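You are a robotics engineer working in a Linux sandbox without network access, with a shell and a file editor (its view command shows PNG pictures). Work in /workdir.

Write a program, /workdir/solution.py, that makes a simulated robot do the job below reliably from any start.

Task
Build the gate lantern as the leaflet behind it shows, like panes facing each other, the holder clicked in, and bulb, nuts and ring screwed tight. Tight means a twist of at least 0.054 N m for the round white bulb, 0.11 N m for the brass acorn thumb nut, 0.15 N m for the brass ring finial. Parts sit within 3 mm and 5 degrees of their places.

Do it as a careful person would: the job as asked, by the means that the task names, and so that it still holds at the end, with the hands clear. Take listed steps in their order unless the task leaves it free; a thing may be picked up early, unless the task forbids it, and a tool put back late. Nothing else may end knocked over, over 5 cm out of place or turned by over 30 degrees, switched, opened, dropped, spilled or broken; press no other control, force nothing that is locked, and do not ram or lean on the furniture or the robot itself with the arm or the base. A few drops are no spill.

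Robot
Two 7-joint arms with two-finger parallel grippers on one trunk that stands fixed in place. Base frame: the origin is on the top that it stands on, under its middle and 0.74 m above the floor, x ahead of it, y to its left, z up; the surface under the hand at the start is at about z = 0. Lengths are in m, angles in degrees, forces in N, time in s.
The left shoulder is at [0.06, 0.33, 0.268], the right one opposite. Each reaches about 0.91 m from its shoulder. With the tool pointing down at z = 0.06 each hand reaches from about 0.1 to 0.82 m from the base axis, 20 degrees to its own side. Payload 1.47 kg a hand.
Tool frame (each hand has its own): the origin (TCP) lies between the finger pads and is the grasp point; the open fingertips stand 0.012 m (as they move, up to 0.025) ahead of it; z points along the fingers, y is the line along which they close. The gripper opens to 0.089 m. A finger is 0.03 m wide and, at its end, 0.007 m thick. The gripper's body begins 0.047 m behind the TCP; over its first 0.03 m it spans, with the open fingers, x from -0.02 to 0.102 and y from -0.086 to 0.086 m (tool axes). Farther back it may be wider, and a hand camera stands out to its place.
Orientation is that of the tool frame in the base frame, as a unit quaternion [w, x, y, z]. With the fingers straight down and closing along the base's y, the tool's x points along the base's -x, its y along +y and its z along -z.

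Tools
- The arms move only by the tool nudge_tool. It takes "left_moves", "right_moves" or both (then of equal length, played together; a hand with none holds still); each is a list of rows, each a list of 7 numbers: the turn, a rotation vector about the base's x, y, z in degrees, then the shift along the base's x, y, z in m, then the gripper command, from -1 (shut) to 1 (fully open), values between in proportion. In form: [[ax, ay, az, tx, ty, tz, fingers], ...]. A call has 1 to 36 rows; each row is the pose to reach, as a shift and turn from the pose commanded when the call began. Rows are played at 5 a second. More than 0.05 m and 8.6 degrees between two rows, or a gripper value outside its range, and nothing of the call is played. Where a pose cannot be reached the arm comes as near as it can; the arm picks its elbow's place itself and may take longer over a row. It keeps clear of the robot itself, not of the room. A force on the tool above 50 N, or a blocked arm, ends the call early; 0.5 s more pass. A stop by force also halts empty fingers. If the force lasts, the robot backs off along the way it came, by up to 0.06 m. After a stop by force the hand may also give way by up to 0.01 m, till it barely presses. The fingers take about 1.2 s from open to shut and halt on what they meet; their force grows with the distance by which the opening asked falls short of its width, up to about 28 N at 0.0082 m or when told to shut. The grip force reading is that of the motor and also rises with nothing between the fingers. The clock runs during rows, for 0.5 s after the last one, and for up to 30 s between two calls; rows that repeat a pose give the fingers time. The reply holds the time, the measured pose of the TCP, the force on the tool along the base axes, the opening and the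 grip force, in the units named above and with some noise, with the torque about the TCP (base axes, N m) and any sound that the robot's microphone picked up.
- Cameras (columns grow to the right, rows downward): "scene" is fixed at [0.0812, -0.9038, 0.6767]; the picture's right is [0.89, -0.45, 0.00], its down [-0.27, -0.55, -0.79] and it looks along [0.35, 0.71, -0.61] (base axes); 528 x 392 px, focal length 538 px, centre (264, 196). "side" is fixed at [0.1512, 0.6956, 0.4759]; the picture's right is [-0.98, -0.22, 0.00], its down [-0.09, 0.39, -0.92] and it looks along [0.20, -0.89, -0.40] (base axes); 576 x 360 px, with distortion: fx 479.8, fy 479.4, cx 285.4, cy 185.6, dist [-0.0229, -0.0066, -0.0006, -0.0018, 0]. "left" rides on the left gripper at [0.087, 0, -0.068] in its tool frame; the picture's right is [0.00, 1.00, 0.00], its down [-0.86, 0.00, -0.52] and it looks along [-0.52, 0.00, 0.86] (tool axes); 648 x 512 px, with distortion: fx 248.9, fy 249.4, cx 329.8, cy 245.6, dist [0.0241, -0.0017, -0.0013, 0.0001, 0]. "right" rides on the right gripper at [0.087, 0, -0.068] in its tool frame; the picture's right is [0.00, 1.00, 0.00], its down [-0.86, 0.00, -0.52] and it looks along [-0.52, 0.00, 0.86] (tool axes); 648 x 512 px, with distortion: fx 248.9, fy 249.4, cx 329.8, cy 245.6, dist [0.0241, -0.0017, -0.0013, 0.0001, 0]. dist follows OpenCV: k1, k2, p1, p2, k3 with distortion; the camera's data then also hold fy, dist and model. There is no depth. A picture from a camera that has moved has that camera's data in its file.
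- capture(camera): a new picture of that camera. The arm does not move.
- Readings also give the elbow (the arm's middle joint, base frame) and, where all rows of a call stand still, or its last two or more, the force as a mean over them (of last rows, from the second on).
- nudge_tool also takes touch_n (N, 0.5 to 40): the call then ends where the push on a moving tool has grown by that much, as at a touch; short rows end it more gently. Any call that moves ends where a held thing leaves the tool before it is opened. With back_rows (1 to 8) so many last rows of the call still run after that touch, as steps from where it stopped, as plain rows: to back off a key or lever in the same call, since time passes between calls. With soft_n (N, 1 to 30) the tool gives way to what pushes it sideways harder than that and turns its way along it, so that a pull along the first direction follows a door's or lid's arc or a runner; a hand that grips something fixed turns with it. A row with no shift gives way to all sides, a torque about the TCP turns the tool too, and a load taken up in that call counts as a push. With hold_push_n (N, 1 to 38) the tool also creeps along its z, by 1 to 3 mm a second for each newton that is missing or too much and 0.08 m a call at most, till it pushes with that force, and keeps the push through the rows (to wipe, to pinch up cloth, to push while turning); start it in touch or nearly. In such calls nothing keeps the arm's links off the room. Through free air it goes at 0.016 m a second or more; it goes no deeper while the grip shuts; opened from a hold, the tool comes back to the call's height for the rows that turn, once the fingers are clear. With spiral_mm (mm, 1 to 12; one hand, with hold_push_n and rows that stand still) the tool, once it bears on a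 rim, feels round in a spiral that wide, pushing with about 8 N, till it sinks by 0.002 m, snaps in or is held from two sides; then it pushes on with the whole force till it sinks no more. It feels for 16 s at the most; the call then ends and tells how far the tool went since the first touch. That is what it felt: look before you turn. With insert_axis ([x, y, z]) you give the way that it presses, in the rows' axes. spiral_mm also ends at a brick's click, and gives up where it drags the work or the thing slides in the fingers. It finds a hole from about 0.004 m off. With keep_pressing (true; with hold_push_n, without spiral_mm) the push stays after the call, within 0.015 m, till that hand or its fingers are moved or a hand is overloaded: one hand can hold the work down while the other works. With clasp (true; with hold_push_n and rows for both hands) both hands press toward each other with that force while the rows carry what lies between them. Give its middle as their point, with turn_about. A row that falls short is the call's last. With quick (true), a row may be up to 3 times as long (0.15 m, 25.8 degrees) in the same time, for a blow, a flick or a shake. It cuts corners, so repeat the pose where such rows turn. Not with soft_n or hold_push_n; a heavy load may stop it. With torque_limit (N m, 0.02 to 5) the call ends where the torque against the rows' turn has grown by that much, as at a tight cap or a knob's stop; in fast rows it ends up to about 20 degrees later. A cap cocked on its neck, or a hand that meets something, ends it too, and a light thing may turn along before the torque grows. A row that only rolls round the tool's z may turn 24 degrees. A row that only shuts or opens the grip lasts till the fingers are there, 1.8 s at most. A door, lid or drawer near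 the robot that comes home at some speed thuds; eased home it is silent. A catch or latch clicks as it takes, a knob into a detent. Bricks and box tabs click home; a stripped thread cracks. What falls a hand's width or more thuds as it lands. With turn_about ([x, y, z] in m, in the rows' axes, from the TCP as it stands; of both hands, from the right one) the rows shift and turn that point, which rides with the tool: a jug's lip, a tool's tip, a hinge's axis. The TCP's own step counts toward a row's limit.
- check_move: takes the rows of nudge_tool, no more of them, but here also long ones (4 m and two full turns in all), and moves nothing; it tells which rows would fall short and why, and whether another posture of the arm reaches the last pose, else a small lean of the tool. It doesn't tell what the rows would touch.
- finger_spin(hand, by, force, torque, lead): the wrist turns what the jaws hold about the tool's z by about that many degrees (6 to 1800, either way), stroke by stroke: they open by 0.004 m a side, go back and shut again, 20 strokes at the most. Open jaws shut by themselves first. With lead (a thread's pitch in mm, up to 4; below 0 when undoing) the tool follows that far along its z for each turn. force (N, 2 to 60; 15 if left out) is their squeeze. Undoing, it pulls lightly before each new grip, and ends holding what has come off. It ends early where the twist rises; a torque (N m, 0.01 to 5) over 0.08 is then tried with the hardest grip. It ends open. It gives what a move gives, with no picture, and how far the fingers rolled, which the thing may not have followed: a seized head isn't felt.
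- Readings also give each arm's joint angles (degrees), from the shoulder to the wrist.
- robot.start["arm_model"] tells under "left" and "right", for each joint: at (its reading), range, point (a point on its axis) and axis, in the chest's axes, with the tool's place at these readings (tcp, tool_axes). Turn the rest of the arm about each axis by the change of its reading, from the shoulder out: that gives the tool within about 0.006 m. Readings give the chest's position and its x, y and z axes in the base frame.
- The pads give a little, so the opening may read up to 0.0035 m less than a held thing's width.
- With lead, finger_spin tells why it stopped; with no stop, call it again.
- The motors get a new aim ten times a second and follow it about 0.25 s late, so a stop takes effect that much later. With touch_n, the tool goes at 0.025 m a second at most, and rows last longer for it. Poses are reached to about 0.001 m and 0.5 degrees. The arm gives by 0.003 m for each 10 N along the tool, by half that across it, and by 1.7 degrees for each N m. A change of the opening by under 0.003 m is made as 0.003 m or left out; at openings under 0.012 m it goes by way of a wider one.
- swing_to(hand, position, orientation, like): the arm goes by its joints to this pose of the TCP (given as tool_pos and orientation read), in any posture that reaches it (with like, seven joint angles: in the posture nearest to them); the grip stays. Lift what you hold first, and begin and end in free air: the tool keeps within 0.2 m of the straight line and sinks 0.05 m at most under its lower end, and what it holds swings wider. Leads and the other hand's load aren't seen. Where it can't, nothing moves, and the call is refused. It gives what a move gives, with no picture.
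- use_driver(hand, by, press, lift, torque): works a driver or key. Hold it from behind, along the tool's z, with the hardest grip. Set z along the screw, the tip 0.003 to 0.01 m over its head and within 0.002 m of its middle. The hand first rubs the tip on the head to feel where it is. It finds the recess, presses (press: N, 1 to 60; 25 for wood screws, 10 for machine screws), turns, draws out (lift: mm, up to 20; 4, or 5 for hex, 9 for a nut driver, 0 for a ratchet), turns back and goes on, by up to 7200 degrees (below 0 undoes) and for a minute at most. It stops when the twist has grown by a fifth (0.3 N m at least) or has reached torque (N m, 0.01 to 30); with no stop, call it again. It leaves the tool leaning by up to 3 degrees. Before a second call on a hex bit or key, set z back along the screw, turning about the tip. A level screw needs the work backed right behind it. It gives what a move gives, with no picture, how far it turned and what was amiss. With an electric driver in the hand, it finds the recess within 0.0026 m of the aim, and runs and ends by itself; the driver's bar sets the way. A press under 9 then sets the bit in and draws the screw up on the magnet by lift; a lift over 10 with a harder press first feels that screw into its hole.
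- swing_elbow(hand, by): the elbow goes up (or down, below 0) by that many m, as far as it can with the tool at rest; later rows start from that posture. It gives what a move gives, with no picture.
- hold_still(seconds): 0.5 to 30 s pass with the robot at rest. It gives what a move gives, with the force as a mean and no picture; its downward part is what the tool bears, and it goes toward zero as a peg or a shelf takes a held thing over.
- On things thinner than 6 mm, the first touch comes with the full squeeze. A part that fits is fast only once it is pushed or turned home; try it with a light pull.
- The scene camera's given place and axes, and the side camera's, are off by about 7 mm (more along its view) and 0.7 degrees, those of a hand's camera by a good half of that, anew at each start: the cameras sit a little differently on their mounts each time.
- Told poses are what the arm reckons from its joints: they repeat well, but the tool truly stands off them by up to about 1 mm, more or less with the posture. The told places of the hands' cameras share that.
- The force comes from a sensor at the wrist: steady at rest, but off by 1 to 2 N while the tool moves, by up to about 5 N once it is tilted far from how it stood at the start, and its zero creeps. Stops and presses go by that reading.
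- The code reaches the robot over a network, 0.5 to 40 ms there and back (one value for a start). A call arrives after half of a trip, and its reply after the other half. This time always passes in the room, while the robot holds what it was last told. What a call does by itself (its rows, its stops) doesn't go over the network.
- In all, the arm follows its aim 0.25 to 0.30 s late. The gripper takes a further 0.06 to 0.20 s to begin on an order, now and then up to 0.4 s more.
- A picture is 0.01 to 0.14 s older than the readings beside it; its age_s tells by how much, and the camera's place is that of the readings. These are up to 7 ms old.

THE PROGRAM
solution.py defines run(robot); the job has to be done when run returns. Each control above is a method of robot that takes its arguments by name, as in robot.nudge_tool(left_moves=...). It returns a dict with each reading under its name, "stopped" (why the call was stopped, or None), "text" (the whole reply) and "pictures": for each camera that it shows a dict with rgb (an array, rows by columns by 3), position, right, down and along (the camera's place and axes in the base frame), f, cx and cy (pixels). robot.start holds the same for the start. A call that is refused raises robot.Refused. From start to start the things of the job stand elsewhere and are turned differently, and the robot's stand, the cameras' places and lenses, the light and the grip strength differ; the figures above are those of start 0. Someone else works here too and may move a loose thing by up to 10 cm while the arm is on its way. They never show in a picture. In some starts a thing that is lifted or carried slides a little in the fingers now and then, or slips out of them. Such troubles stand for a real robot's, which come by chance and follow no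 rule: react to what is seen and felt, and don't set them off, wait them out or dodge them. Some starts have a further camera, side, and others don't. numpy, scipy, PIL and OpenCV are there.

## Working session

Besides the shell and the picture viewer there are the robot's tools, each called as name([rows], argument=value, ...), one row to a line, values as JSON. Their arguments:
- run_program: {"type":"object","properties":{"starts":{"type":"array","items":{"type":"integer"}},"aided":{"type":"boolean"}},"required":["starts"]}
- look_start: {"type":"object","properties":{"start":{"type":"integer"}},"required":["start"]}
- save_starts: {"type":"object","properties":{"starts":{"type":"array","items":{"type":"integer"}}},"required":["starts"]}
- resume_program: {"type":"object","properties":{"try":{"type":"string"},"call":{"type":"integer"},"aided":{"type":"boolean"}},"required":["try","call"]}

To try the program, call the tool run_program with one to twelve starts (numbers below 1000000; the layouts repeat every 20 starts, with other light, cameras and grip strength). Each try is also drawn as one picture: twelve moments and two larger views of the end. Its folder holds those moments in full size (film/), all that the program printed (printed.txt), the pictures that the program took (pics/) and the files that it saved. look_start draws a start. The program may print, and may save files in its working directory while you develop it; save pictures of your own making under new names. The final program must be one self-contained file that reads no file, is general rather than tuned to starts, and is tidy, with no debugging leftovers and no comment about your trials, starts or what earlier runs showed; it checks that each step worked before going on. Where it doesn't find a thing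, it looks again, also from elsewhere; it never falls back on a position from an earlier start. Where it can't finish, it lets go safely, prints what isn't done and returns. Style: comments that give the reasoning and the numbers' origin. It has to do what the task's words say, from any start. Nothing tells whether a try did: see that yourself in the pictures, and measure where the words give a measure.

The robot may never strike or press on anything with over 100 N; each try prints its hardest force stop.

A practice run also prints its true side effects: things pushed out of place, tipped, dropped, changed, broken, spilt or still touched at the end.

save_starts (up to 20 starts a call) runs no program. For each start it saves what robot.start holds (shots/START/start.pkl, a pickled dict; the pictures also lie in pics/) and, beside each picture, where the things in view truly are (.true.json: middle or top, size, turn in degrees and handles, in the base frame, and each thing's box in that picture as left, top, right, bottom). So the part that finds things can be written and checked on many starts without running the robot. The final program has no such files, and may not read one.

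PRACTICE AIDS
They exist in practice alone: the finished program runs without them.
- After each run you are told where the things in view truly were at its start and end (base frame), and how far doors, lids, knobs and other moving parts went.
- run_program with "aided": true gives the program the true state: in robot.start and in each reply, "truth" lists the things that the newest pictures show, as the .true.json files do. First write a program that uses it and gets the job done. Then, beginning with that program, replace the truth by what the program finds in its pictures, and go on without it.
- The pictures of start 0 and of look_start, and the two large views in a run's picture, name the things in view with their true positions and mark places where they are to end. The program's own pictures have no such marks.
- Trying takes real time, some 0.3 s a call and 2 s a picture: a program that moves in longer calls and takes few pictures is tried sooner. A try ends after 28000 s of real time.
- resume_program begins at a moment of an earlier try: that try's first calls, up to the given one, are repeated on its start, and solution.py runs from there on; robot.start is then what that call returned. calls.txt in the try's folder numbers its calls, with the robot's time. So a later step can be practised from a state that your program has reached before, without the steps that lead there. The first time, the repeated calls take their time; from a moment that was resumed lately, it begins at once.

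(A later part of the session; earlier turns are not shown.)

```bash
cd /workdir; cat src/70_builder.py
```

```text
# ---------------------------------------------------------------- the work

ATTEMPTS = 15       # for each step: a pane that has fallen flat offers only its 3 mm edges, and may take many
STROKE = 145       # the wrist turns this far to either side while screwing; its joint ends at 175 degrees
# Where the left hand looks from (x, y, facing); the right one mirrors it. Attempts at a step take them in turn.
ROUNDS = (((0.4, 0.4, 0), (0.3, 0.28, -90), (0.4, 0.22, 0), (0.45, 0.12, -90), (0.4, 0.02, 0)),
          ((0.42, 0.5, -30), (0.3, 0.36, 0), (0.44, 0.26, -60), (0.3, 0.16, -10), (0.22, 0.06, -70), (0.46, 0, -30)))


class Load:
    """A part in a hand: its pose in the tool's frame, and the pose in which it can be put back.
    Once it is on its guide, it is safer let go of than pulled off."""

    def __init__(self, kind, grip, home):
        self.kind, self.grip, self.T, self.home = kind, grip, inv(grip.tool), home
        self.stood = home is not None and Thing(kind, home).upright
        self.slide = 22 if kind in (POST, *PANES) else 13       # the most (mm) that it can slide without falling
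        self.on_guide = False


class Builder:
    """The two hands at work on the site."""

    def __init__(self, robot):
        self.hands = []
        self.hands += [Hand(robot, name, self.hands) for name in ('right', 'left')]
        self.site, self.misses, self.attempt = None, [], 0

    def other(self, hand):
        return self.hands[hand is self.hands[0]]

    # ---- getting about

    def level(self, hand, *poses):
        """The tool's height at which the hand and its load, turned as in these poses, pass over everything.
        The 25 mm to spare are for a part that slides in the fingers."""
        top = self.site.top if self.site else BOARD + ROD_TOP * MM
        points = gripper_points(0.03)
        if hand.load:
            points = np.r_[points, apply(hand.load.T, hand.load.kind.skin)]
        return top + max(-(points @ T[2, :3]).min() for T in poses) + 25 * MM

    def above(self, hand, T, level):
        """The pose at that height over T. Empty fingers leave and come along their own length."""
        rise = max(level - T[2, 3], 0)
        return backed(T, -rise / T[2, 2]) if T[2, 2] < -0.8 and not hand.load else raised(T, rise)

    def travel(self, hand, goal):
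        """Up, over everything on the board, and down."""
        level = self.level(hand, hand.aim, goal)
        hand.go(*[self.above(hand, T, level) for T in (hand.aim, goal) if T[2, 3] < level - 2 * MM], goal)
        hand.lift_elbow()

    def park(self, hand):
        """To its own side, out of the other arm's way; 50 mm more height allow for the dip of a swing."""
        rest, level = pose([0.3, 0.47 * hand.side, 0.34], down(0)), self.level(hand, hand.aim) + 0.05
        if np.linalg.norm(hand.p - rest[:3, 3]) > 0.02:
            if hand.p[2] < level:
                hand.go(self.above(hand, hand.aim, level))
            try:
                hand.unwind(rest)
            except Trouble:
                self.travel(hand, rest)

    # ---- looking

    def overview(self, hand):
        """Pictures of this hand's half of the work top; the camera looks down and back under the hand."""
        for each in self.hands:
            self.park(each)
        hand.command, views = WIDEST, []
        for x, y, facing in ROUNDS[self.attempt % 2]:
            self.travel(hand, pose([x, y * hand.side, 0.26], down(facing * hand.side)))
            views.append(hand.look())
        return views

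    def look_round(self, hand, lantern):
        """Pictures of the lantern from four sides."""
        self.park(self.other(hand))
        centre, views = np.r_[lantern.T[:2, 3], lantern.skin[:, 2].max() + 0.05], []
        for roll in (-135, -45, 45, 135):
            self.travel(hand, pose(centre, down(hand.azimuth(centre) + roll)))
            views.append(hand.look())
        return views

    def get_bearings(self):
        """Look over the work top, find the base, learn from it how the cameras sit, then find the parts."""
        views = {hand: self.overview(hand) for hand in self.hands}
        for hand, own in views.items():
            hand.wood = wood_colour(own)
            for view in own:
                view.wood = hand.wood
        # Till the cameras' mounts are known, outlines fit less well.
        base = next(iter(pick_out(Survey(sum(views.values(), [])).find(BASE), least=LIKE / 2)), None)
        if not base:
            raise Trouble('the base is not in sight')
        for hand, own in reversed(views.items()):
            own += self.look_round(hand, base)
            hand.mount = calibrate(own[-4:], base)
            print(hand.name, 'mount', (hand.mount[:3, 3] / MM).round(2), rotvec(hand.mount[:3, :3]).round(2), base.merit)
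            for view in own:
                view.remount(hand.mount)
            base = refine(base, own[-4:], 10)
            if base.merit < LIKE:
                raise Trouble('the pictures of the base disagree')
        views = sum(views.values(), [])
        self.site = Site(Survey(views), pose(base.T[:3, 3], turn(Z, wrap(heading(base.T[:3, 0]), 90))))
        survey = Survey(views, self.site.on_leaflet)
        self.site.take_stock(survey)
        self.site.note_carriers(survey)

    def sight_lantern(self, view, blockers=()):
        """The base is loose, and each arm errs in its own way: so it is found anew in the picture at hand.
        A weak match may mean that it has been pushed or twisted; then a wider search follows."""
        lantern = self.site.lantern
        mesh, best = lantern.kind.mesh, None
        for yaws, shifts in ((0,), patch(3, 0.75)), (range(-8, 9, 2), patch(10, 1)):
            tries = [pose([*lantern.T[:2, 3], BOARD], turn(Z, heading(lantern.T[:3, 0]) + yaw)) for yaw in yaws]
            T = best_pose(mesh, tries, shifts, [view], blockers)
            T = fit(mesh, T, [view], raised(T, 0.06), (2, 2, 0.4, 0.06, 0.06, 1.5), blockers, reaches=CLOSE)
            seen = Thing(lantern.kind, T, likeness(mesh, T, [view], blockers=blockers)[0])
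            print('  lantern', (T[:3, 3] / MM).round(2), rotvec(T[:3, :3]).round(2), round(seen.merit, 2))
            best = seen if not best or seen.merit > best.merit + CLEARLY else best
            if best.merit > 1.7 * LIKE:
                break
        if best.merit < LIKE:
            raise Trouble('the base is not where it was')
        lantern.T = best.T

    def sight_load(self, hand, view):
        """Between the pads a part can slide; and unless it stood when taken, it may be pitched about their line.
        One picture tells little along its line of sight, so a slide is looked for only along the fingers."""
        load, pads = hand.load, view.tool @ pose(Z * 0.015)
        mesh, spread = load.kind.mesh, (1, 0.3, 0.4, 0.3, 0.7, 0.5 if load.kind.period else 0.01)
        slides = np.outer(np.arange(-4, load.slide + 1) * MM, pads[:3, 2])
        if load.stood:      # it cannot be deeper in the fingers; what looks so is a shift along the pads
            slides[:4] = np.outer(np.arange(-4, 0) * 0.8 * MM, pads[:3, 0])
        pitches = np.arange(1) if load.stood else np.arange(-12, 13, 2)
        turned = [moved(view.tool @ load.T, np.r_[0, 0, 0, 0, pitch, 0], pads) for pitch in pitches]
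        scores = np.array([likeness(mesh, T, [view], slides, held_in=view) - 0.004 * abs(pitch)
                           for T, pitch in zip(turned, pitches)])
        i, j = np.unravel_index(scores.argmax(), scores.shape)
        fits = [fit(mesh, T, [view], pads, spread, held_in=view)
                for T in (view.tool @ load.T, shifted(turned[i], slides[j]))]
        merits = [likeness(mesh, T, [view], held_in=view)[0] for T in fits]
        T = fits[int(merits[1] > merits[0] + CLEARLY)]
        change = inv(view.tool) @ T @ inv(load.T)  # debug
        print('  load', ((inv(view.tool) @ T - load.T)[:3, 3] / MM).round(2), rotvec(change[:3, :3]).round(2), np.round(merits, 2), pitches[i], j - 4)
        load.T = inv(view.tool) @ T

    # ---- taking a part

    def options(self, thing, grips):
        """Hands and grips, first those with the most room round the fingers and the easiest pose. The hand on the
        part's side of the lantern has the first choice, and a hand that is already in place keeps to its plan."""
        around = self.site.obstacles(thing.middle, but=thing)
        ground = self.site.ground(thing.middle, max(0.055, thing.kind.height))
        own = self.hands[int(thing.middle[1] > self.site.lantern.T[1, 3])]
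        options = []
        for grip in grips:
            tool = thing.T @ grip.tool
            below = min(clearance(tool, grip, ground), 3 * MM)
            room = below and min(clearance(tool, grip, around), ROOMY)
            for hand in self.hands:
                if min(below, room) > 0.4 * MM and hand.strain(tool) < 1:
                    ready = np.linalg.norm(hand.p - tool[:3, 3]) < 0.1 and apart(hand.T, tool) < 6
                    ease = 3 * (hand is own) + 1.5 * ready - 4 * hand.strain(tool) - 3 * self.missed(tool)
                    options.append((room + 1.5 * below + grip.merit + ease * MM, hand, grip))
                    grip.note = round(room / MM, 1), round(below / MM, 1), round(hand.strain(tool), 2)
        return [option[1:] for option in sorted(options, key=lambda option: -option[0])]

    def choose(self, thing):
        """The best hand and grip, or None. A fallen post or pane may be taken by either end."""
        kind, option = thing.kind, None
        if thing.upright:
            option = next(iter(self.options(thing, fitting_grips(kind, (0, -8, 8, -16, 16, -24, 24)))), None)
        elif kind is NUT:
            option = next(iter(self.options(thing, righting_grips(thing))), None)
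        else:
            for end in [thing.T] + [thing.reversed] * (kind in (POST, *PANES)):
                thing.T = end
                options = self.options(thing, passing_grips(thing))
                option = next(((hand, grip) for hand, grip in options if any(taking_over(kind, grip))), None)
                if option:
                    break
        option = option or next(iter(self.options(thing, makeshift_grips(thing))), None)
        if option: hand, grip = option; print('  grip', hand.name, *grip.note, 'makeshift' * grip.makeshift, round(hand.roll(thing.T @ grip.tool)), round((grip.opening - grip.width) / MM), (grip.tool[:3, 3] / MM).round(1), (thing.T @ grip.tool)[:3, 2].round(2), grip.tool[:3, 0].round(2))
        return option

    @contextmanager
    def trying(self, tool):
        """A grasp that ends in trouble stays on the list of misses."""
        self.misses.append(tool)
        yield
        self.misses.pop()

    def missed(self, tool):
        """How often a grasp like this one has come to nothing."""
        return sum(np.linalg.norm(T[:3, 3] - tool[:3, 3]) < 4 * MM and apart(T, tool) < 10 for T in self.misses)

    def close_in(self, thing):
        """Hover over the part and find it anew from there; returns the hand and grip, planned on that picture."""
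        kind, looked = thing.kind, []
        for _ in range(4):
            hand, grip = self.choose(thing) or (None, None)
            misses = sum(np.linalg.norm((T[:3, 3] - thing.middle)[:2]) < kind.height for T in self.misses)
            if (not grip or misses > 1) and (kind is NUT or not thing.upright):
                self.drag(thing)
            if not grip:
                raise Trouble(f'there is no way to take hold of the {kind.name}')
            hover = backed(thing.T @ grip.tool, grip.reach(kind) + 12 * MM)
            if hand in looked and apart(hand.T, hover) < 20 and np.linalg.norm(hand.p - hover[:3, 3]) < 25 * MM:
                return hand, grip
            self.park(self.other(hand))
            wider = Grip(grip.tool, grip.opening, min(0.02, max(0.06 - grip.opening, 0)))      # for a free view
            roomy = clearance(hover, wider, self.site.obstacles(thing.middle, but=thing)) > 4 * MM
            hand.command = wider.opening if roomy else grip.opening
            with self.trying(thing.T @ grip.tool):
                self.travel(hand, hover)
            yaws = (-4, -2, 0, 2, 4) if kind.period or not thing.upright else (0,)
            seen = refine(thing, [hand.look()], 5, yaws, [self.site.lantern.mesh])
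            print('  seen', ((seen.T - thing.T)[:3, 3] / MM).round(1), rotvec(seen.T[:3, :3] @ thing.T[:3, :3].T).round(1), round(seen.merit, 2))
            if seen.merit < LIKE:
                raise Trouble(f'the {kind.name} is not where it was')
            thing.T, looked = seen.T, [hand]
        raise Trouble(f'the pictures of the {kind.name} disagree')

    def take_hold(self, thing):
        """Down round the part, feeling the way, and shut; returns the hand."""
        hand, grip = self.close_in(thing)
        goal = thing.T @ grip.tool
        hover = backed(goal, grip.reach(thing.kind) + 10 * MM)
        hand.command = grip.opening
        with self.trying(goal):
            hand.go(hover, hover)
            if hand.feel((goal, 5 * MM)) or np.linalg.norm(hand.p - goal[:3, 3]) > 3 * MM:
                raise Trouble(f'the fingers did not get round the {thing.kind.name}')
            if thing.kind in PANES and not thing.upright:
                # Lying flat, its edges are only 3 mm high. So the fingertips feel for the ground, and rise again
                # by a little less than they will stretch as they shut.
                hand.feel((backed(goal, -8 * MM), 1 * MM), touch=3)
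                hand.play([backed(hand.aim, fingertip(grip.width) - fingertip(grip.opening) - 0.7 * MM)])
                grip.tool = inv(thing.T) @ hand.aim
            self.close_on(hand, Load(thing.kind, grip, thing.T))
        self.site.loose.remove(thing)
        return hand

    def close_on(self, hand, load, slack=1.5 * MM):
        """The opening must match the part's width, less the 3.5 mm by which the pads may give."""
        hand.squeeze(load.grip.width)
        if not max(load.grip.width - 4 * MM, 1 * MM) < hand.opening < load.grip.width + slack:
            raise Trouble(f'the fingers did not close on the {load.kind.name}')
        hand.load = load

    def fetch(self, thing):
        """Returns the hand that holds the part the way that it is to be put in."""
        kind, bore_to_beat = thing.kind, WIDE_BORE
        for _ in range(5):
            hand = self.take_hold(thing)
            hand.go(raised(hand.aim, 0.03), step=0.008)
            if hand.load.grip.makeshift:
                # What lies across the line from the shoulder can be taken either way round.
                roll, across = hand.roll(hand.T), hand.azimuth(hand.p) + 90 - heading(thing.T[:3, 2])
                yaw = 0 if thing.upright else wrap(roll + across, 180) - roll
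                turned = moved(thing.T, np.r_[0, 0, 0, 0, 0, yaw], pose(thing.middle))
                thing = self.set_down(hand, self.open_place(hand, turned))
            elif thing.upright:
< truncated lines 270-385 >
...period or 15):
            T = self.site.place(seat) @ pose(R=turn(Z, yaw))
            tool = self.site.lantern.T @ T @ inv(load.T)
            if load.kind in THREADS:
                options.append((-abs(hand.roll(tool) - STROKE), T))
            else:
                options.append((min(clearance(tool, load.grip, points), ROOMY) - 4 * MM * hand.strain(tool), T))
        print('  place score', round(max(o[0] for o in options) / MM, 1))
        return max(options, key=lambda option: option[0])[1]

    def line_up(self, hand, seat):
        """Bring the part just over its guide; returns its place on the base and the tool's pose with it seated."""
        place = self.facing_for(hand, seat)
        clear = (25 if seat.kind in PANES else 12) * MM
        self.travel(hand, raised(self.site.lantern.T @ place @ inv(hand.load.T), seat.entry + clear))
        for _ in range(3):
            view = hand.look()
            self.sight_load(hand, view)
            self.sight_lantern(view, [hand.load.kind.mesh.at(view.tool @ hand.load.T)])
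            goal = self.site.lantern.T @ place @ inv(hand.load.T)
            error = np.linalg.norm(goal[:2, 3] - hand.p[:2])
            hand.go(raised(goal, seat.entry + clear))
            if error < 1.5 * MM:
                break
        return place, goal

    def peck(self, hand, seat, goal):
        """Peck for the way onto the guide; returns the seated pose, shifted to the line that went in, or None.
        Sliding about under pressure would drag and twist the loose parts, so the hand lifts between tries.
        The camera tells places least well along its line of sight, the tool's x. Each miss makes the places round
        it less likely, and the next try goes to the likeliest left."""
        places = patch(4, 0.25)
        belief = (1 + ((places[:, :2] / (1.6 * MM, 1 * MM)) ** 2).sum(1)) ** -2
        axes = down(lean_and_facing(goal[:3, :3])[1])
        step = 1 * MM if seat.entry - seat.caught < 0.01 else 2.5 * MM

        def catches(place):
            """The chance that a try at this place goes in, for each place where the guide may be."""
            return np.exp(-(((places - place)[:, :2] / seat.window) ** 2).sum(1) ** 2)

        for attempt in range(20):
            line = shifted(goal, axes @ max(places, key=lambda place: catches(place) @ belief))
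            if attempt:
                hand.go(raised(line, hand.aim[2, 3] - line[2, 3]))
            legs = [] if attempt else [(raised(line, seat.entry + 4 * MM), 2.5 * MM)]
            hand.feel(*legs, (raised(line, seat.caught - 3 * MM), step), touch=3)
            here, short = axes.T @ (hand.p - goal[:3, 3]) * [1, 1, 0], hand.p[2] - goal[2, 3]
            print('  peck', (here[:2] / MM).round(1), 'short', round(short / MM, 1), 'entry', seat.entry / MM)
            if short < seat.caught:
                return shifted(goal, axes @ here)
            # A thread may take hold at a mere touch; a little turn back frees it.
            foot = pose((hand.aim @ hand.load.T)[:3, 3])
            back = foot @ pose(R=turn(Z, 8 * (seat.kind in THREADS))) @ inv(foot) @ hand.aim
            hand.go(back, raised(back, 3 * MM))
            if short > seat.entry + 2.5 * MM:       # too early a touch: the part has slid in the fingers
                hand.load.T = shifted(hand.load.T, hand.T[2, :3] * (seat.entry - short))
                break
            belief *= 1 - 0.85 * catches(here)
        return None

    def thread_on(self, hand, seat):
        """Get the part onto its guide and, unless it has a thread, down it; returns its place on the base and the
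        tool's pose with it seated. An unseen slide in the fingers leaves the hand short; more than that is a jam."""
        for _ in range(3):
            place, goal = self.line_up(hand, seat)
            line = self.peck(hand, seat, goal)
            if line is not None and (seat.kind in THREADS or self.slide_home(hand, line) < hand.load.slide * MM):
                hand.load.on_guide = True
                return place, line
            hand.go(raised(hand.aim, max(goal[2, 3] + seat.entry - hand.p[2], 0) + 10 * MM), step=0.005)
        raise Trouble(f'the {seat.kind.name} finds no way in')

    def slide_home(self, hand, line):
        """Along the guide till the part stops, easing off sideways where it binds; returns how far short that is."""
        short = hand.p[2] - line[2, 3]
        for _ in range(4):
            legs = [(raised(line, 8 * MM), 5 * MM)] if short > 12 * MM else []
            hand.feel(*legs, (raised(line, -6 * MM), 1.5 * MM), touch=6)
            before, short = short, hand.p[2] - line[2, 3]
            print('  short', round(short / MM, 1), hand.force, hand.moment, ((hand.p - line[:3, 3]) / MM).round(1))
            if short < 1.5 * MM or before - short < 0.7 * MM:
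                break
            line = shifted(line, hand.force * [1, 1, 0] * 0.15 * MM)        # the arm gives 0.15 mm for each N
        return short

    def stroke(self, hand, foot, angle, step, sink=0.0, **limit):
        """Turn the part about its own axis and follow the thread down; returns how far, and what stopped it."""
        pitch, facing = THREADS[hand.load.kind].pitch, heading(hand.T[:3, 0])
        angles = np.arange(step, max(min(angle, hand.roll(hand.T) + STROKE), step) + 0.1, step)
        drops = sink * angles / angles[-1] + pitch * angles / 360
        stop = hand.play([raised(foot @ pose(R=turn(Z, -a)) @ inv(foot) @ hand.aim, -drop)
                          for a, drop in zip(angles, drops)], **limit)
        turned = (facing - heading(hand.T[:3, 0]) + 20) % 360 - 20
        print('  stroke', round(turned), step, limit, round(((hand.T @ hand.load.T)[2, 3] - foot[2, 3]) / MM, 1), hand.force, hand.moment, bool(stop))
        return turned, stop

    def screw_down(self, hand, foot, counted):
        """Stroke by stroke till the twist rises. The hand stops 0.3 s late, so it goes slowly where the seat may be
        near: in the last third of a turn if the turns were counted from the thread's start, else all the way."""
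        thread = THREADS[hand.load.kind]
        height = (hand.T @ hand.load.T)[2, 3] - foot[2, 3]
        left = 360 * (thread.length if counted else height) / thread.pitch
        if counted or height > thread.length - 2 * MM:
            if hand.roll(hand.T) < 0:
                self.regrip(hand, raised(foot, height))
            # Turns under a light push draw the part to the middle of its countersink, where the thread takes it.
            # A hard push at once would tip it between the pads.
            for _ in np.arange(0, max(height - thread.length, 0 if counted else 1 * MM) + 0.8 * MM, 1.2 * MM):
                left -= self.stroke(hand, foot, 40, 8, sink=1.2 * MM)[0]
        while left > -900:
            if hand.roll(hand.T) < 40 - STROKE or angle_between(hand.T[:3, 2], -Z) > 2.5:
                self.regrip(hand, raised(foot, max(left, 0) / 360 * thread.pitch))
            far = counted and left > 130
            angle, step = (left - 90, 16) if far else (360, 6)
            turned, stop = self.stroke(hand, foot, angle, step, torque_limit=thread.seated)
            left -= max(turned, 10)
            if np.linalg.norm(hand.force[:2]) > 5:      # off the true axis, the hand would drag the lantern about
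                foot = shifted(foot, hand.force * [1, 1, 0] * 0.2 * MM)
            if stop and (left < 130 or not counted):
                print('  seated with', round(left), 'left')
                return foot
        raise Trouble(f'the {hand.load.kind.name} does not come to its seat')

    def tighten(self, hand, foot):
        """A slow turn must meet a fifth more than the twist asked for. The stop at that twist pulls the part back a
        little, so a last turn follows that nothing stops."""
        thread = THREADS[hand.load.kind]
        for _ in range(4):
            if hand.roll(hand.T) < 60 + thread.last - STROKE:
                self.regrip(hand, foot)
            hand.wait(hand.T)
            stop = self.stroke(hand, foot, 60, thread.pace, torque_limit=1.2 * thread.tight)[1]
            self.stroke(hand, foot, thread.last, 2 * thread.pace)
            if stop:
                return
        raise Trouble(f'the {hand.load.kind.name} does not come tight')

    def regrip(self, hand, T):
        """Open, roll the wrist back on the axis of the part at T and take hold again. Rolls may be 24 degrees a row."""
        load, hand.load = hand.load, None
        load.grip = grip = load.grip.straight
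        load.T = inv(grip.tool)
        tool = pose(T[:3, 3] + Z * grip.tool[2, 3], down(lean_and_facing(hand.T[:3, :3])[1]))
        back = STROKE - hand.roll(tool)
        back -= back % (load.kind.period or 1)
        hand.command = (2 * RING.radius if load.kind is RING else grip.width) + 9 * MM
        rolls = [tool @ pose(R=turn(Z, -a)) for a in np.linspace(0, back, int(back / 23.5) + 2)]
        if hand.play([hand.aim] + hand.line(hand.aim, tool) + rolls[1:]):
            raise Trouble(f'the fingers met something by the {load.kind.name}')
        self.close_on(hand, load, slack=3 * MM)

    def let_go(self, hand):
        opening, hand.load = hand.load.grip.opening, None
        hand.fingers(opening)
        hand.go(raised(hand.aim, 0.03), step=0.01)

    def confirm(self, hand, seat, place):
        """See that the part is in its place, and add it to the lantern's model as it sits there."""
        kind, lantern = seat.kind, self.site.lantern
        hand.command = max(hand.command, 0.05)
        if kind in PANES:       # as it was held, the camera sees it edge on
            over = raised(hand.aim, 0.02)
            hand.go(over, over @ pose(R=turn(Z, np.copysign(64, hand.roll(over)))))
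        else:
            hand.fingers(hand.command)
        view = hand.look()
        self.sight_lantern(view, [kind.mesh.at(lantern.T @ place)])
        T = best_pose(kind.mesh, [lantern.T @ place], np.outer(np.arange(0, 9) * MM, Z), [view], [lantern.mesh])
        spread = 1, 1, 0.7, 0.2, 0.2, 2 if kind.period else 0.01
        T = fit(kind.mesh, T, [view], T, spread, [lantern.mesh], reaches=CLOSE)
        thing = Thing(kind, T, likeness(kind.mesh, T, [view], blockers=[lantern.mesh])[0])
        print('  CONFIRM', kind.name, ((inv(lantern.T) @ T - seat.T)[:3, 3] / MM).round(1), round(apart(inv(lantern.T) @ T, place), 1), round(thing.merit, 2))
        if thing.merit < LIKE or self.site.height_over(seat, thing) > HOME:
            raise Trouble(f'the {kind.name} is not seen in its place')
        self.site.fill(seat, inv(lantern.T) @ T)

    def fit_part(self, seat):
        """One step of the leaflet, from wherever the part is now."""
        site, kind = self.site, seat.kind
        things = site.parts_for(seat)       # the ones that can be taken now make room for the others
        thing = next((t for t in things[:-1] if site.height_over(seat, t) < HOME or self.choose(t)), things[-1])
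        height = site.height_over(seat, thing)      # after trouble it may be on its guide already
        if kind not in THREADS and height < HOME:
            site.loose.remove(thing)
            return site.fill(seat, inv(site.lantern.T) @ thing.T)
        half_on = kind in THREADS and height < seat.caught
        if half_on:
            hand = self.take_hold(thing)
            hand.load.on_guide = True
            foot = raised(thing.T, -height)
            place, line = inv(site.lantern.T) @ foot, foot @ inv(hand.load.T)
        else:
            hand = self.fetch(thing)
            place, line = self.thread_on(hand, seat)
        if kind in THREADS:
            foot = self.screw_down(hand, pose((line @ hand.load.T)[:3, 3]), counted=not half_on)
            self.tighten(hand, foot)
        if kind is HOLDER and not hand.press(line):
            raise Trouble('the lamp holder does not click')
        place = place @ pose(R=turn(Z, heading(hand.T[:3, 0]) - heading(line[:3, 0])))
        self.let_go(hand)
        self.confirm(hand, seat, place)

    # ---- when something goes wrong

    def put_back(self, hand):
        """Where it came from; but what stood on a peg, or came from the other hand, is stood on the board."""
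        load = hand.load
        hand.go(raised(hand.aim, 0.02), step=0.005)
        if load.home is None or load.kind in (POST, DISC) and load.stood:
            self.stand_up(hand)
        else:
            self.set_down(hand, load.home)

    def clear_hands(self):
        """Empty hands back off first: one may be round the part that the other holds."""
        for hand in sorted(self.hands, key=lambda hand: hand.load is not None):
            hand.aim = hand.T
            if hand.load and hand.load.on_guide:
                self.let_go(hand)
            elif hand.load:
                self.put_back(hand)
            elif hand.p[2] < 0.29:
                hand.fingers(min(max(hand.command, hand.opening + 8 * MM, 14 * MM), WIDEST))
                hand.play(hand.line(hand.aim, backed(hand.aim, 0.03), 0.01))
            self.park(hand)

    def look_again(self):
        """Find the lantern and all loose parts anew, from other places than at the attempt before."""
        site = self.site
        views = [view for hand in self.hands for view in self.overview(hand)]
        site.find_lantern(Survey(views, site.on_leaflet))
        hand = min(self.hands, key=lambda hand: hand.strain(pose(site.lantern.T[:3, 3], down(0))))
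        close = self.look_round(hand, site.lantern)
        site.lantern.T = refine(site.lantern, close, 3).T
        seat = next(seat for seat in SEATS if seat not in site.filled)
        survey = Survey([view.past(site.lantern.skin) for view in views + close], site.on_leaflet)
        site.take_stock(survey, site.on_guide(seat, close), upset=seat.kind)

    def persist(self, step, *arguments):
        """Try a step; after trouble, clear the hands, see how things stand now, and try again."""
        for self.attempt in range(ATTEMPTS):
            try:
                if self.attempt:
                    self.clear_hands()
                    if self.site:
                        self.look_again()
                return step(*arguments)
            except (Trouble, ValueError) as trouble:        # the fits raise the latter on pictures that show nothing
                print(f'Trouble: {trouble}.')
        raise Trouble(f'{ATTEMPTS} attempts at one step failed')


def run(robot):
    builder = Builder(robot)
    try:
        builder.persist(builder.get_bearings)
        for seat in SEATS:
            builder.persist(builder.fit_part, seat)
        print('The lantern is built.')
    except Trouble as trouble:
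        done = builder.site.filled if builder.site else ()
        print(f'Giving up, as {trouble}. Not fitted:', ', '.join(seat.kind.name for seat in SEATS if seat not in done))
    try:
        builder.clear_hands()
    except Trouble as trouble:
        print(f'The hands could not be cleared: {trouble}.')
```

```bash
cd /workdir; sed -n 265,390p src/70_builder.py
```

```text
                roll, across = hand.roll(hand.T), hand.azimuth(hand.p) + 90 - heading(thing.T[:3, 2])
                yaw = 0 if thing.upright else wrap(roll + across, 180) - roll
                turned = moved(thing.T, np.r_[0, 0, 0, 0, 0, yaw], pose(thing.middle))
                thing = self.set_down(hand, self.open_place(hand, turned))
            elif thing.upright:
                return hand
            elif kind is NUT:
                # Let go of 33 degrees off upright, it rights itself; it would topple from about 48.
                leaning = pose(hand.p, down(hand.azimuth(hand.p)) @ turn(Y, 90 - 33))
                thing = self.set_down(hand, self.open_place(hand, leaning @ hand.load.T))
                thing.T = pose([*thing.middle[:2], BOARD])
            else:
                grip, T, view = self.offer(hand)
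                # A lying holder's ends differ only in their bores, which are best told apart face on.
                if kind is HOLDER: print('  mouth', mouth(view, T), bore_to_beat)
                if kind is HOLDER and mouth(view, T) <= bore_to_beat:
                    bore_to_beat = mouth(view, T)
                    self.withdraw(self.other(hand))
                    thing = self.set_down(hand, self.open_place(hand, thing.T))
                    thing.T = thing.reversed
                    continue
                hand = self.take_over(hand, grip, T)
                if kind is not RING:
                    return hand
                # The finial can slide along the pads as it is passed on, and its short thread leaves no room
                # for doubt about its height. Taken anew from the board, it is where it is thought to be.
                thing = self.stand_up(hand)
        raise Trouble(f'the {kind.name} cannot be taken the right way')

    def drag(self, thing):
        """Pull a fallen part into the open. The pads' rubber holds better on it than it does on the ground."""
        around, options = self.site.obstacles(thing.middle, but=thing), self.options(thing, dragging_grips(thing))
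        for way, (hand, grip) in itertools.product(self.site.ways_out(thing)[:12], options[:40]):
            path = hand.line(thing.T @ grip.tool, shifted(thing.T @ grip.tool, way), 5 * MM)
            if hand.strain(path[-1]) < 1 and all(clearance(T, grip, around) > 2 * MM for T in path[::2]):
                break
        else:
            raise Trouble(f'there is no way to take hold of the {thing.kind.name}')
        print('  drag', hand.name, (way / MM).round(), (grip.tool[:3, 3] / MM).round(), grip.note)
        self.park(self.other(hand))
        hand.command, self.misses = 0, []
        self.travel(hand, raised(thing.T @ grip.tool, 15 * MM))
        if hand.feel((raised(thing.T @ grip.tool, -8 * MM), 1.5 * MM), touch=3):
            hand.play(hand.line(hand.aim, shifted(hand.aim, way), 2 * MM), hold_push_n=5)
        raise Trouble(f'the {thing.kind.name} could not be grasped, and had to be dragged')

    def open_place(self, hand, T):
        """A pose for the part in hand like T, as seen from the shoulder, but on a free spot in easy reach."""
        load, thing = hand.load, Thing(hand.load.kind, T)
        lowest = np.r_[thing.middle[:2], thing.skin[:, 2].min()]
        for spot in self.site.free_spots(np.linalg.norm((thing.skin - lowest)[:, :2], axis=1).max(), lowest):
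            place = pose(spot, turn(Z, hand.azimuth(spot) - hand.azimuth(lowest))) @ shifted(T, -lowest)
            tool = place @ inv(load.T)
            if (hand.strain(tool) < 1 and hand.strain(pose(spot, down(hand.azimuth(spot)))) < 0.3
                    and clearance(tool, load.grip, self.site.obstacles(spot)) > ROOMY):
                return place
        raise Trouble(f'there is no room to put the {load.kind.name} down')

    def set_down(self, hand, T):
        """Down till the part rests on something, be that sooner than expected."""
        goal, thing = T @ inv(hand.load.T), Thing(hand.load.kind, T)
        self.travel(hand, self.above(hand, goal, self.level(hand, goal)))
        if not hand.feel((raised(goal, 15 * MM), 20 * MM), touch=6):
            hand.feel((raised(goal, -8 * MM), 1.5 * MM), touch=3)
        self.let_go(hand)
        self.site.loose.append(thing)
        return thing

    def stand_up(self, hand):
        """Stand the part in hand on a free spot, the tool straight down with its wrist in mid range."""
        yaw = heading((down(hand.azimuth(hand.p)) @ hand.load.T[:3, :3])[:, 0])
        return self.set_down(hand, self.open_place(hand, pose(hand.p, turn(Z, yaw))))

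    def offer(self, giver):
        """The two tools meet in an upright V, each from its own side. Returns the other hand's grip, and the part's
        pose as that hand sees it, with the picture."""
        taker, load = self.other(giver), giver.load
        kind = load.kind
        ways = load.grip.tool[:3, 2], -Z
        across, under = unit(ways[0] - ways[1]), unit(ways[0] + ways[1])
        R = np.array([-giver.side * Y, -Z, giver.side * X]).T @ np.array([across, under, np.cross(across, under)])
        place = pose([0.36, 0, self.site.top + 0.11], R)
        self.travel(giver, place @ load.grip.tool)
        self.sight_load(giver, giver.look())
        rooms = dict(taking_over(kind, load.grip))
        grip = max(rooms, key=lambda grip: rooms[grip] + grip.merit - 4 * MM * taker.strain(place @ grip.tool))
        over = grip.reach(kind) + 12 * MM
        taker.command = min(grip.opening + 0.02, 0.06)
        taker.go(backed(place @ grip.tool, over + 0.08), backed(place @ grip.tool, over))
        view, fingers = taker.look(), [gripper_mesh(giver.opening).at(giver.T)]
        T = best_pose(kind.mesh, [giver.T @ load.T], patch(4, 1) @ place[:3, :3].T, [view], fingers)
        spread = 1.5, 1.5, 1.5, 5 if kind.period else 0.5, 5, 0.5
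        T = fit(kind.mesh, T, [view], giver.T @ pose(Z * 0.015), spread, fingers)
        print('  offered', ((T - giver.T @ load.T)[:3, 3] / MM).round(1), rotvec(giver.T[:3, :3].T @ T[:3, :3] @ load.T[:3, :3].T).round(1), likeness(kind.mesh, T, [view], blockers=fingers))
        return grip, T, view

    def take_over(self, giver, grip, T):
        taker, load = self.other(giver), giver.load
        taker.command = grip.opening
        taker.go(*[backed(T @ grip.tool, grip.reach(load.kind) + 12 * MM)] * 2)
        if taker.feel((T @ grip.tool, 5 * MM)):
            raise Trouble(f'the fingers met something by the {load.kind.name}')
        self.close_on(taker, Load(load.kind, grip, None), slack=4 * MM)      # it may sit askew till the giver lets go
        giver.load = None
        giver.fingers(load.grip.opening)
        self.withdraw(giver)
        return taker

    def withdraw(self, hand):
        hand.go(backed(hand.aim, 0.03), step=0.01)
        hand.go(backed(hand.aim, 0.07))
        self.park(hand)

    # ---- putting it in

    def facing_for(self, hand, seat):
        """The seat's pose, turned in one of the ways that come to the same, with room for the gripper.
        A thread begins with the wrist wound back as far as it goes."""
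        load, points = hand.load, self.site.obstacles(self.site.lantern.T[:3, 3])
        options = []
        for yaw in range(0, 360, 5 if load.kind in THREADS else load.kind.period or 15):
            T = self.site.place(seat) @ pose(R=turn(Z, yaw))
            tool = self.site.lantern.T @ T @ inv(load.T)
            if load.kind in THREADS:
                options.append((-abs(hand.roll(tool) - STROKE), T))
            else:
```

```bash
cd /workdir; cat src/50_hand.py; sed -n 1,75p src/60_site.py
```

```text
# ---------------------------------------------------------------- one arm

class Trouble(Exception):
    """A step went wrong in a way that a fresh look and another attempt may mend."""


EASY = (-25, -40, 0, 139, 0, 81, -28)      # joint angles of either arm at rest: elbow up, all far from their ends


class Hand:
    """Rows count from the commanded pose, which is never told, so it is kept here as aim.
    Poses are those that the hand camera's place implies: they scatter less than the tool's readings."""

    def __init__(self, robot, name, hands):
        self.robot, self.name, self.hands = robot, name, hands
        self.side = 1 if name == 'left' else -1
        self.shoulder = np.array(robot.start['arm_model'][name]['point'][0][:2]) + robot.start['chest position'][:2]
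        self.mount, self.wood, self.bias = np.eye(4), None, np.zeros(3)
        self.read(robot.start)
        self.aim, self.command = self.T, WIDEST
        self.load = None

    def read(self, reply):
        w, x, y, z = reply[self.name + '_orientation']
        self.T = pose(reply[self.name + '_tool_pos'] + self.bias, Rotation.from_quat([x, y, z, w]).as_matrix())
        self.force = np.array(reply[self.name + '_wrist_force'])
        self.moment = np.array(reply[self.name + '_moment'])  # debug
        self.opening = reply[self.name + '_opening']
        self.elbow = reply[self.name + '_elbow'][2]

    def call(self, tool, **arguments):
        try:
            self.reply = getattr(self.robot, tool)(**arguments)
        except self.robot.Refused as refusal:
            raise Trouble(f'{tool} was refused: {refusal}')
        for hand in self.hands:
            hand.read(self.reply)
        return self.reply

    @property
    def p(self):
        return self.T[:3, 3]

    def azimuth(self, p):
        return heading(p[:2] - self.shoulder)

    def roll(self, T):
        """The wrist's turn from the middle of its range, where the camera points away from the shoulder."""
        return wrap(lean_and_facing(T[:3, :3])[1] - self.azimuth(T[:3, 3]))

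    def strain(self, T):
        """0 for an easy pose; over 1 near the end of the wrist's turn (150 degrees) or of the reach: the wrist gets
        0.69 m from the shoulder, and, with the elbow folded, within 0.15 m of it only at a height of 0.3 m.
        With the camera towards the trunk, it has to stay 35 mm farther out."""
        wrist, roll = T[:3, 3] - 0.215 * T[:3, 2], self.roll(T)
        out, least = np.linalg.norm(wrist[:2] - self.shoulder), 0.21 + 0.035 * ramp(roll * self.side, 30, 90)
        return max((roll / 150) ** 4, (out / 0.69) ** 16, (least / (out + 0.62 * (wrist[2] - 0.215))) ** 12)

    def rows(self, poses):
        fingers = float(np.clip(2 * self.command / WIDEST - 1, -1, 1))
        return [[*map(float, rotvec(T[:3, :3] @ self.aim[:3, :3].T)), *map(float, T[:3, 3] - self.aim[:3, 3]), fingers]
                for T in poses]

    def play(self, poses, **options):
        """Run through the poses; returns why that stopped early, or None."""
        for k in range(0, len(poses), 36):
            part = poses[k:k + 36]
            reply = self.call('nudge_tool', **{self.name + '_moves': self.rows(part)}, **options)
            self.aim = self.T if reply['stopped'] else part[-1]
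            self.check_load()
            if reply['stopped']:
                return reply['stopped']
        return None

    def check_load(self):
        """The pads give by up to 3.5 mm; fingers that are closer than that have lost their part."""
        load = self.load
        if load and self.opening < max(load.grip.width - 4.5 * MM, 0.4 * load.grip.width):
            self.load = None
            raise Trouble(f'the {load.kind.name} slipped out of the fingers')

    def line(self, start, goal, step=0.045):
        """Poses from start to goal, inside a row's limits of 50 mm and 8.6 degrees. The wrist turns the way that
        keeps it inside its range."""
        (lean0, _), (lean1, _) = lean_and_facing(start[:3, :3]), lean_and_facing(goal[:3, :3])
        p0, p1, roll0, roll1 = start[:3, 3], goal[:3, 3], self.roll(start), self.roll(goal)
        if abs(wrap(roll1 - roll0)) < 30:
            roll1 = roll0 + wrap(roll1 - roll0)
        spin = roll1 - roll0 + wrap(self.azimuth(p1) - self.azimuth(p0))
        n = int(np.ceil(max(np.linalg.norm(p1 - p0) / step, (abs(spin) + np.linalg.norm(lean1 - lean0)) / 8, 1)))
        facing = self.azimuth(p0) + roll0
        return [pose(p0 + s * (p1 - p0), turn(lean0 + s * (lean1 - lean0), 1) @ down(facing + s * spin))
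                for s in np.arange(1, n + 1) / n]

    def go(self, *goals, step=0.045):
        """Move through free air, and make sure that the hand got there. It lags, so corners are given twice.
        A long way is broken by halts at which the elbow is seen to."""
        poses = []
        for goal in goals:
            poses += poses[-1:] + self.line(poses[-1] if poses else self.aim, goal, step)
        for k, part in enumerate(np.array_split(poses, len(poses) // 13 + 1)):
            if k:
                self.lift_elbow()
            stop = self.play(part)
            if stop:
                break
        if not stop and not self.at(goals[-1]):     # the hand may have been pressed off its aim when that was last read
            self.aim = self.T
            stop = self.play(self.line(self.aim, goals[-1]))
        if stop or not self.at(goals[-1]):
            self.aim = self.T
            raise Trouble(f'the {self.name} hand did not get to {goals[-1][:3, 3].round(3)}: {stop}')

    def at(self, T):
        return np.linalg.norm(self.p - T[:3, 3]) < 3 * MM and apart(self.T, T) < 2

    def unwind(self, T):
        """Go to a pose by the joints, into the easy posture. On the way the tool may dip by 50 mm."""
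        x, y, z, w = Rotation.from_matrix(T[:3, :3]).as_quat().tolist()
        self.call('swing_to', hand=self.name, position=T[:3, 3].tolist(), orientation=[w, x, y, z], like=list(EASY))
        self.aim = self.T
        self.check_load()

    def feel(self, *legs, touch=4.0):
        """Move by legs of (goal, step for each row) till something is touched; True if so."""
        poses = []
        for goal, step in legs:
            poses += self.line(poses[-1] if poses else self.aim, goal, step)
        return self.play(poses, touch_n=touch) is not None

    def press(self, line, most=30):
        """Push down along the vertical through a pose, some 3 N more at each step, till a catch is heard;
        push fits take 30 N at most. The arm's give carries the tool sideways and tips it: each step takes that back."""
        zero, clicked = self.force[2], False
        for _ in range(20):
            error = (line[:3, 3] - self.p) * [1, 1, 0]
            self.play([pose(self.aim[:3, 3] + error - 2 * MM * Z, line[:3, :3] @ self.T[:3, :3].T @ self.aim[:3, :3])])
            pushed_home, clicked = clicked, clicked or 'snap' in self.reply['text'] or 'click' in self.reply['text']
            if pushed_home or self.force[2] - zero > most:
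                break
        self.play([raised(line, self.p[2] - line[2, 3])] * 2)
        return clicked

    def lift_elbow(self):
        """Left to itself the elbow sinks from its top height of 0.56 m, towards the trunk or the furniture behind."""
        if self.elbow < 0.47:
            self.call('swing_elbow', hand=self.name, by=0.56 - self.elbow)
            self.check_load()

    def wait(self, T):
        """Come to rest at this pose."""
        self.play([T] * 3)

    def fingers(self, opening):
        self.command = opening
        self.play([self.aim])

    def squeeze(self, width):
        """The fingers give their whole force when asked for 9 mm less than the width."""
        self.fingers(width - 9 * MM if width > 22 * MM else 0)

    def look(self):
        """Take a picture. The camera's told place also corrects the readings of the tool's."""
        view = View(self.robot.capture(camera=self.name)['pictures'][self.name], self.mount, self.opening)
        view.wood = self.wood
        self.bias = self.bias + view.tool[:3, 3] - self.p
        self.aim = self.T = view.tool
        return view


# ---------------------------------------------------------------- what stands where

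class Seat:
    """A part's place on the base (mm). At entry above it the part first meets its guide; at caught it is on it.
    window is how far off it may be there and still go on; centre names a part with play that it sits on."""

    def __init__(self, kind, x, y, z, entry, caught, yaw=0, window=(1, 1), centre=None):
        self.kind, self.T, self.centre = kind, pose(np.array([x, y, z]) * MM, turn(Z, yaw)), centre
        self.entry, self.caught, self.window = entry * MM, caught * MM, np.array(window) * MM


HOME = 2.2 * MM         # parts that are home are seen within 1 mm of their height; the task allows 3 mm
CORNERS = [(ROD, ROD), (ROD, -ROD), (-ROD, -ROD), (-ROD, ROD)]
FRAME_TOP = DECK + 95 + 6
# In the leaflet's order. The heights follow from the parts' sizes; like panes take opposite sides.
SEATS = [Seat(HOLDER, 0, 0, DECK, 14, 10.5),
         Seat(REFLECTOR, 0, 0, DECK, 45, 8, window=(1.5, 1.5)),
         Seat(BULB, 0, 0, DECK + 27, 18, 11),
         *(Seat(POST, x, y, DECK, 110, 105) for x, y in CORNERS),
         *(Seat(AMBER, 0, y, DECK + 6, 89, 85, 90, (0.9, 0.55)) for y in (ROD, -ROD)),
         *(Seat(OPAL, x, 0, DECK + 6, 89, 85, 0, (0.9, 0.55)) for x in (ROD, -ROD)),
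         Seat(FRAME, 0, 0, FRAME_TOP - 6, 15, 11),
         *(Seat(NUT, x, y, FRAME_TOP, 9, 7.9) for x, y in CORNERS),
         Seat(ROOF, 0, 0, FRAME_TOP - 6, 6.7, 3, window=(1.2, 1.2), centre=FRAME),
         Seat(DISC, 0, 0, FRAME_TOP + 46, 17, 12, centre=ROOF),
         Seat(RING, 0, 0, FRAME_TOP + 57.3, 7.5, 7, centre=ROOF)]


class Thread:
    """Pitch (mm) and turns to the seat, as the hand sinks while screwing. The twist (N m) that means seated stands
    clear of the wrist sensor's noise; tight is the task's. pace is the degrees a row, last those of the last turn."""

    def __init__(self, pitch, turns, seated, tight, pace, last):
        self.pitch, self.length = pitch * MM, turns * pitch * MM
        self.seated, self.tight, self.pace, self.last = seated, tight, pace, last


# The pads slip on the round nut not far above its twist, so its last turn is a long one.
THREADS = {BULB: Thread(2.7, 3, 0.05, 0.054, 2, 4),
           NUT: Thread(0.8, 6, 0.07, 0.11, 3, 120),
           RING: Thread(0.8, 6, 0.08, 0.15, 1.5, 6)}

# Large and plain things come first: their footprints are then barred to the others.
SEARCH_ORDER = (FRAME, ROOF, POST, DISC, AMBER, BULB, OPAL, HOLDER, REFLECTOR, RING, NUT)
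# What carries a standing part stays behind: a rack, a stand, two blocks, a peg.
CARRIERS = {AMBER: box(-9, 9, -32, 32, 0, 22), OPAL: box(-9, 9, -32, 32, 0, 22), BULB: STAND.mesh,
            POST: lathe([(2, 0), (2, 35), (0, 35)], 8),
            FRAME: box(-17, 17, 37, 56, -16, 0) + box(-17, 17, -56, -37, -16, 0),
            DISC: lathe([(3, -10), (3, 14), (0, 14)]) + lathe([(14, -10), (14, 0), (0, 0)])}


class Site:
    """The board, what is fixed on it, the lantern as far as it is built, and the loose parts."""

    def __init__(self, survey, base_pose):
        self.filled, self.loose = {}, []
        self.board, self.half = survey.board()
        self.lantern = Thing(BASE, base_pose)
        # The leaflet leans back from 15 mm behind the board, 0.56 m for each m of height.
        z, y = np.meshgrid(np.arange(0, 0.27, 0.008), np.arange(-self.half[1], self.half[1], 0.008))
        self.fixtures = apply(self.board, np.c_[self.half[0] + 0.015 + 0.56 * z.ravel(), y.ravel(), z.ravel() - BOARD])
        self.grid = survey.grid
        self.plugs = survey.vote('vivid', 6 * MM) > 0.4

    def beyond_board(self, points):
        """How far each point lies outside the board's edges, across its depth and its length."""
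        return np.abs(apply(inv(self.board), points)[..., :2]) - self.half

    def on_leaflet(self, points):
        return apply(inv(self.board), points)[..., 0] > self.half[0] + 15 * MM

    def ground(self, near, size):
        """Points on what lies flat round a place: the bare top, the board, and leads' plugs, as high as the board."""
```

```bash
cd /workdir; cat dev/r12.py; ls runs/052_start109 | head -30; sed -n 430,455p runs/052_start109/calls.txt
```

```text
_tighten=Builder.tighten
def tighten(self,hand,foot):
    _tighten(self,hand,foot)
    self.regrip(hand,foot); hand.wait(hand.T); zero=np.mean([(hand.wait(hand.aim),hand.moment[2])[1] for _ in range(2)]); M=[]
    for k in range(12):
        T=foot@pose(R=turn(Z,0.6 if k<8 else 2))@inv(foot)@hand.aim
        hand.play([T]); M.append(round(float(abs(hand.moment[2]-zero)),2))
    print('The undoing twist',hand.load.kind.name,'grip',hand.reply[hand.name+'_grasp_force'],M)
    _tighten(self,hand,foot)
Builder.tighten=tighten
def run(robot):
    robot,b=begin(robot); instrument(b,robot)
    try:
        b.persist(b.get_bearings)
        for seat in SEATS: b.persist(b.fit_part,seat)
        print('The lantern is built.')
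    except Trouble as t: print('GIVE UP',t)
    b.clear_hands()
calls.txt
film
film.png
log.txt
looks.pkl
pics
printed.txt
solution.py
state_0_43.pkl
state_10_326.pkl
state_11_343.pkl
state_12_361.pkl
state_13_429.pkl
state_13_488.pkl
state_13_559.pkl
state_13_630.pkl
state_13_702.pkl
state_1_72.pkl
state_2_88.pkl
state_3_140.pkl
state_3_185.pkl
state_4_216.pkl
state_5_235.pkl
state_6_251.pkl
state_7_268.pkl
state_8_285.pkl
state_9_303.pkl
430 782.0 s nudge_tool
431 784.5 s nudge_tool
432 784.5 s capture
433 786.1 s nudge_tool
434 787.7 s nudge_tool
435 788.9 s nudge_tool
436 790.2 s nudge_tool
437 793.0 s nudge_tool
438 795.5 s nudge_tool
439 798.3 s nudge_tool
440 798.3 s capture
441 799.2 s nudge_tool
442 799.2 s capture
443 800.1 s nudge_tool
444 803.6 s nudge_tool
445 804.9 s nudge_tool
446 806.6 s nudge_tool
447 808.1 s nudge_tool
448 811.1 s nudge_tool
449 812.5 s nudge_tool
450 813.6 s nudge_tool
451 815.0 s nudge_tool
452 815.9 s nudge_tool
453 818.9 s swing_to
454 820.3 s nudge_tool
455 820.3 s capture
```

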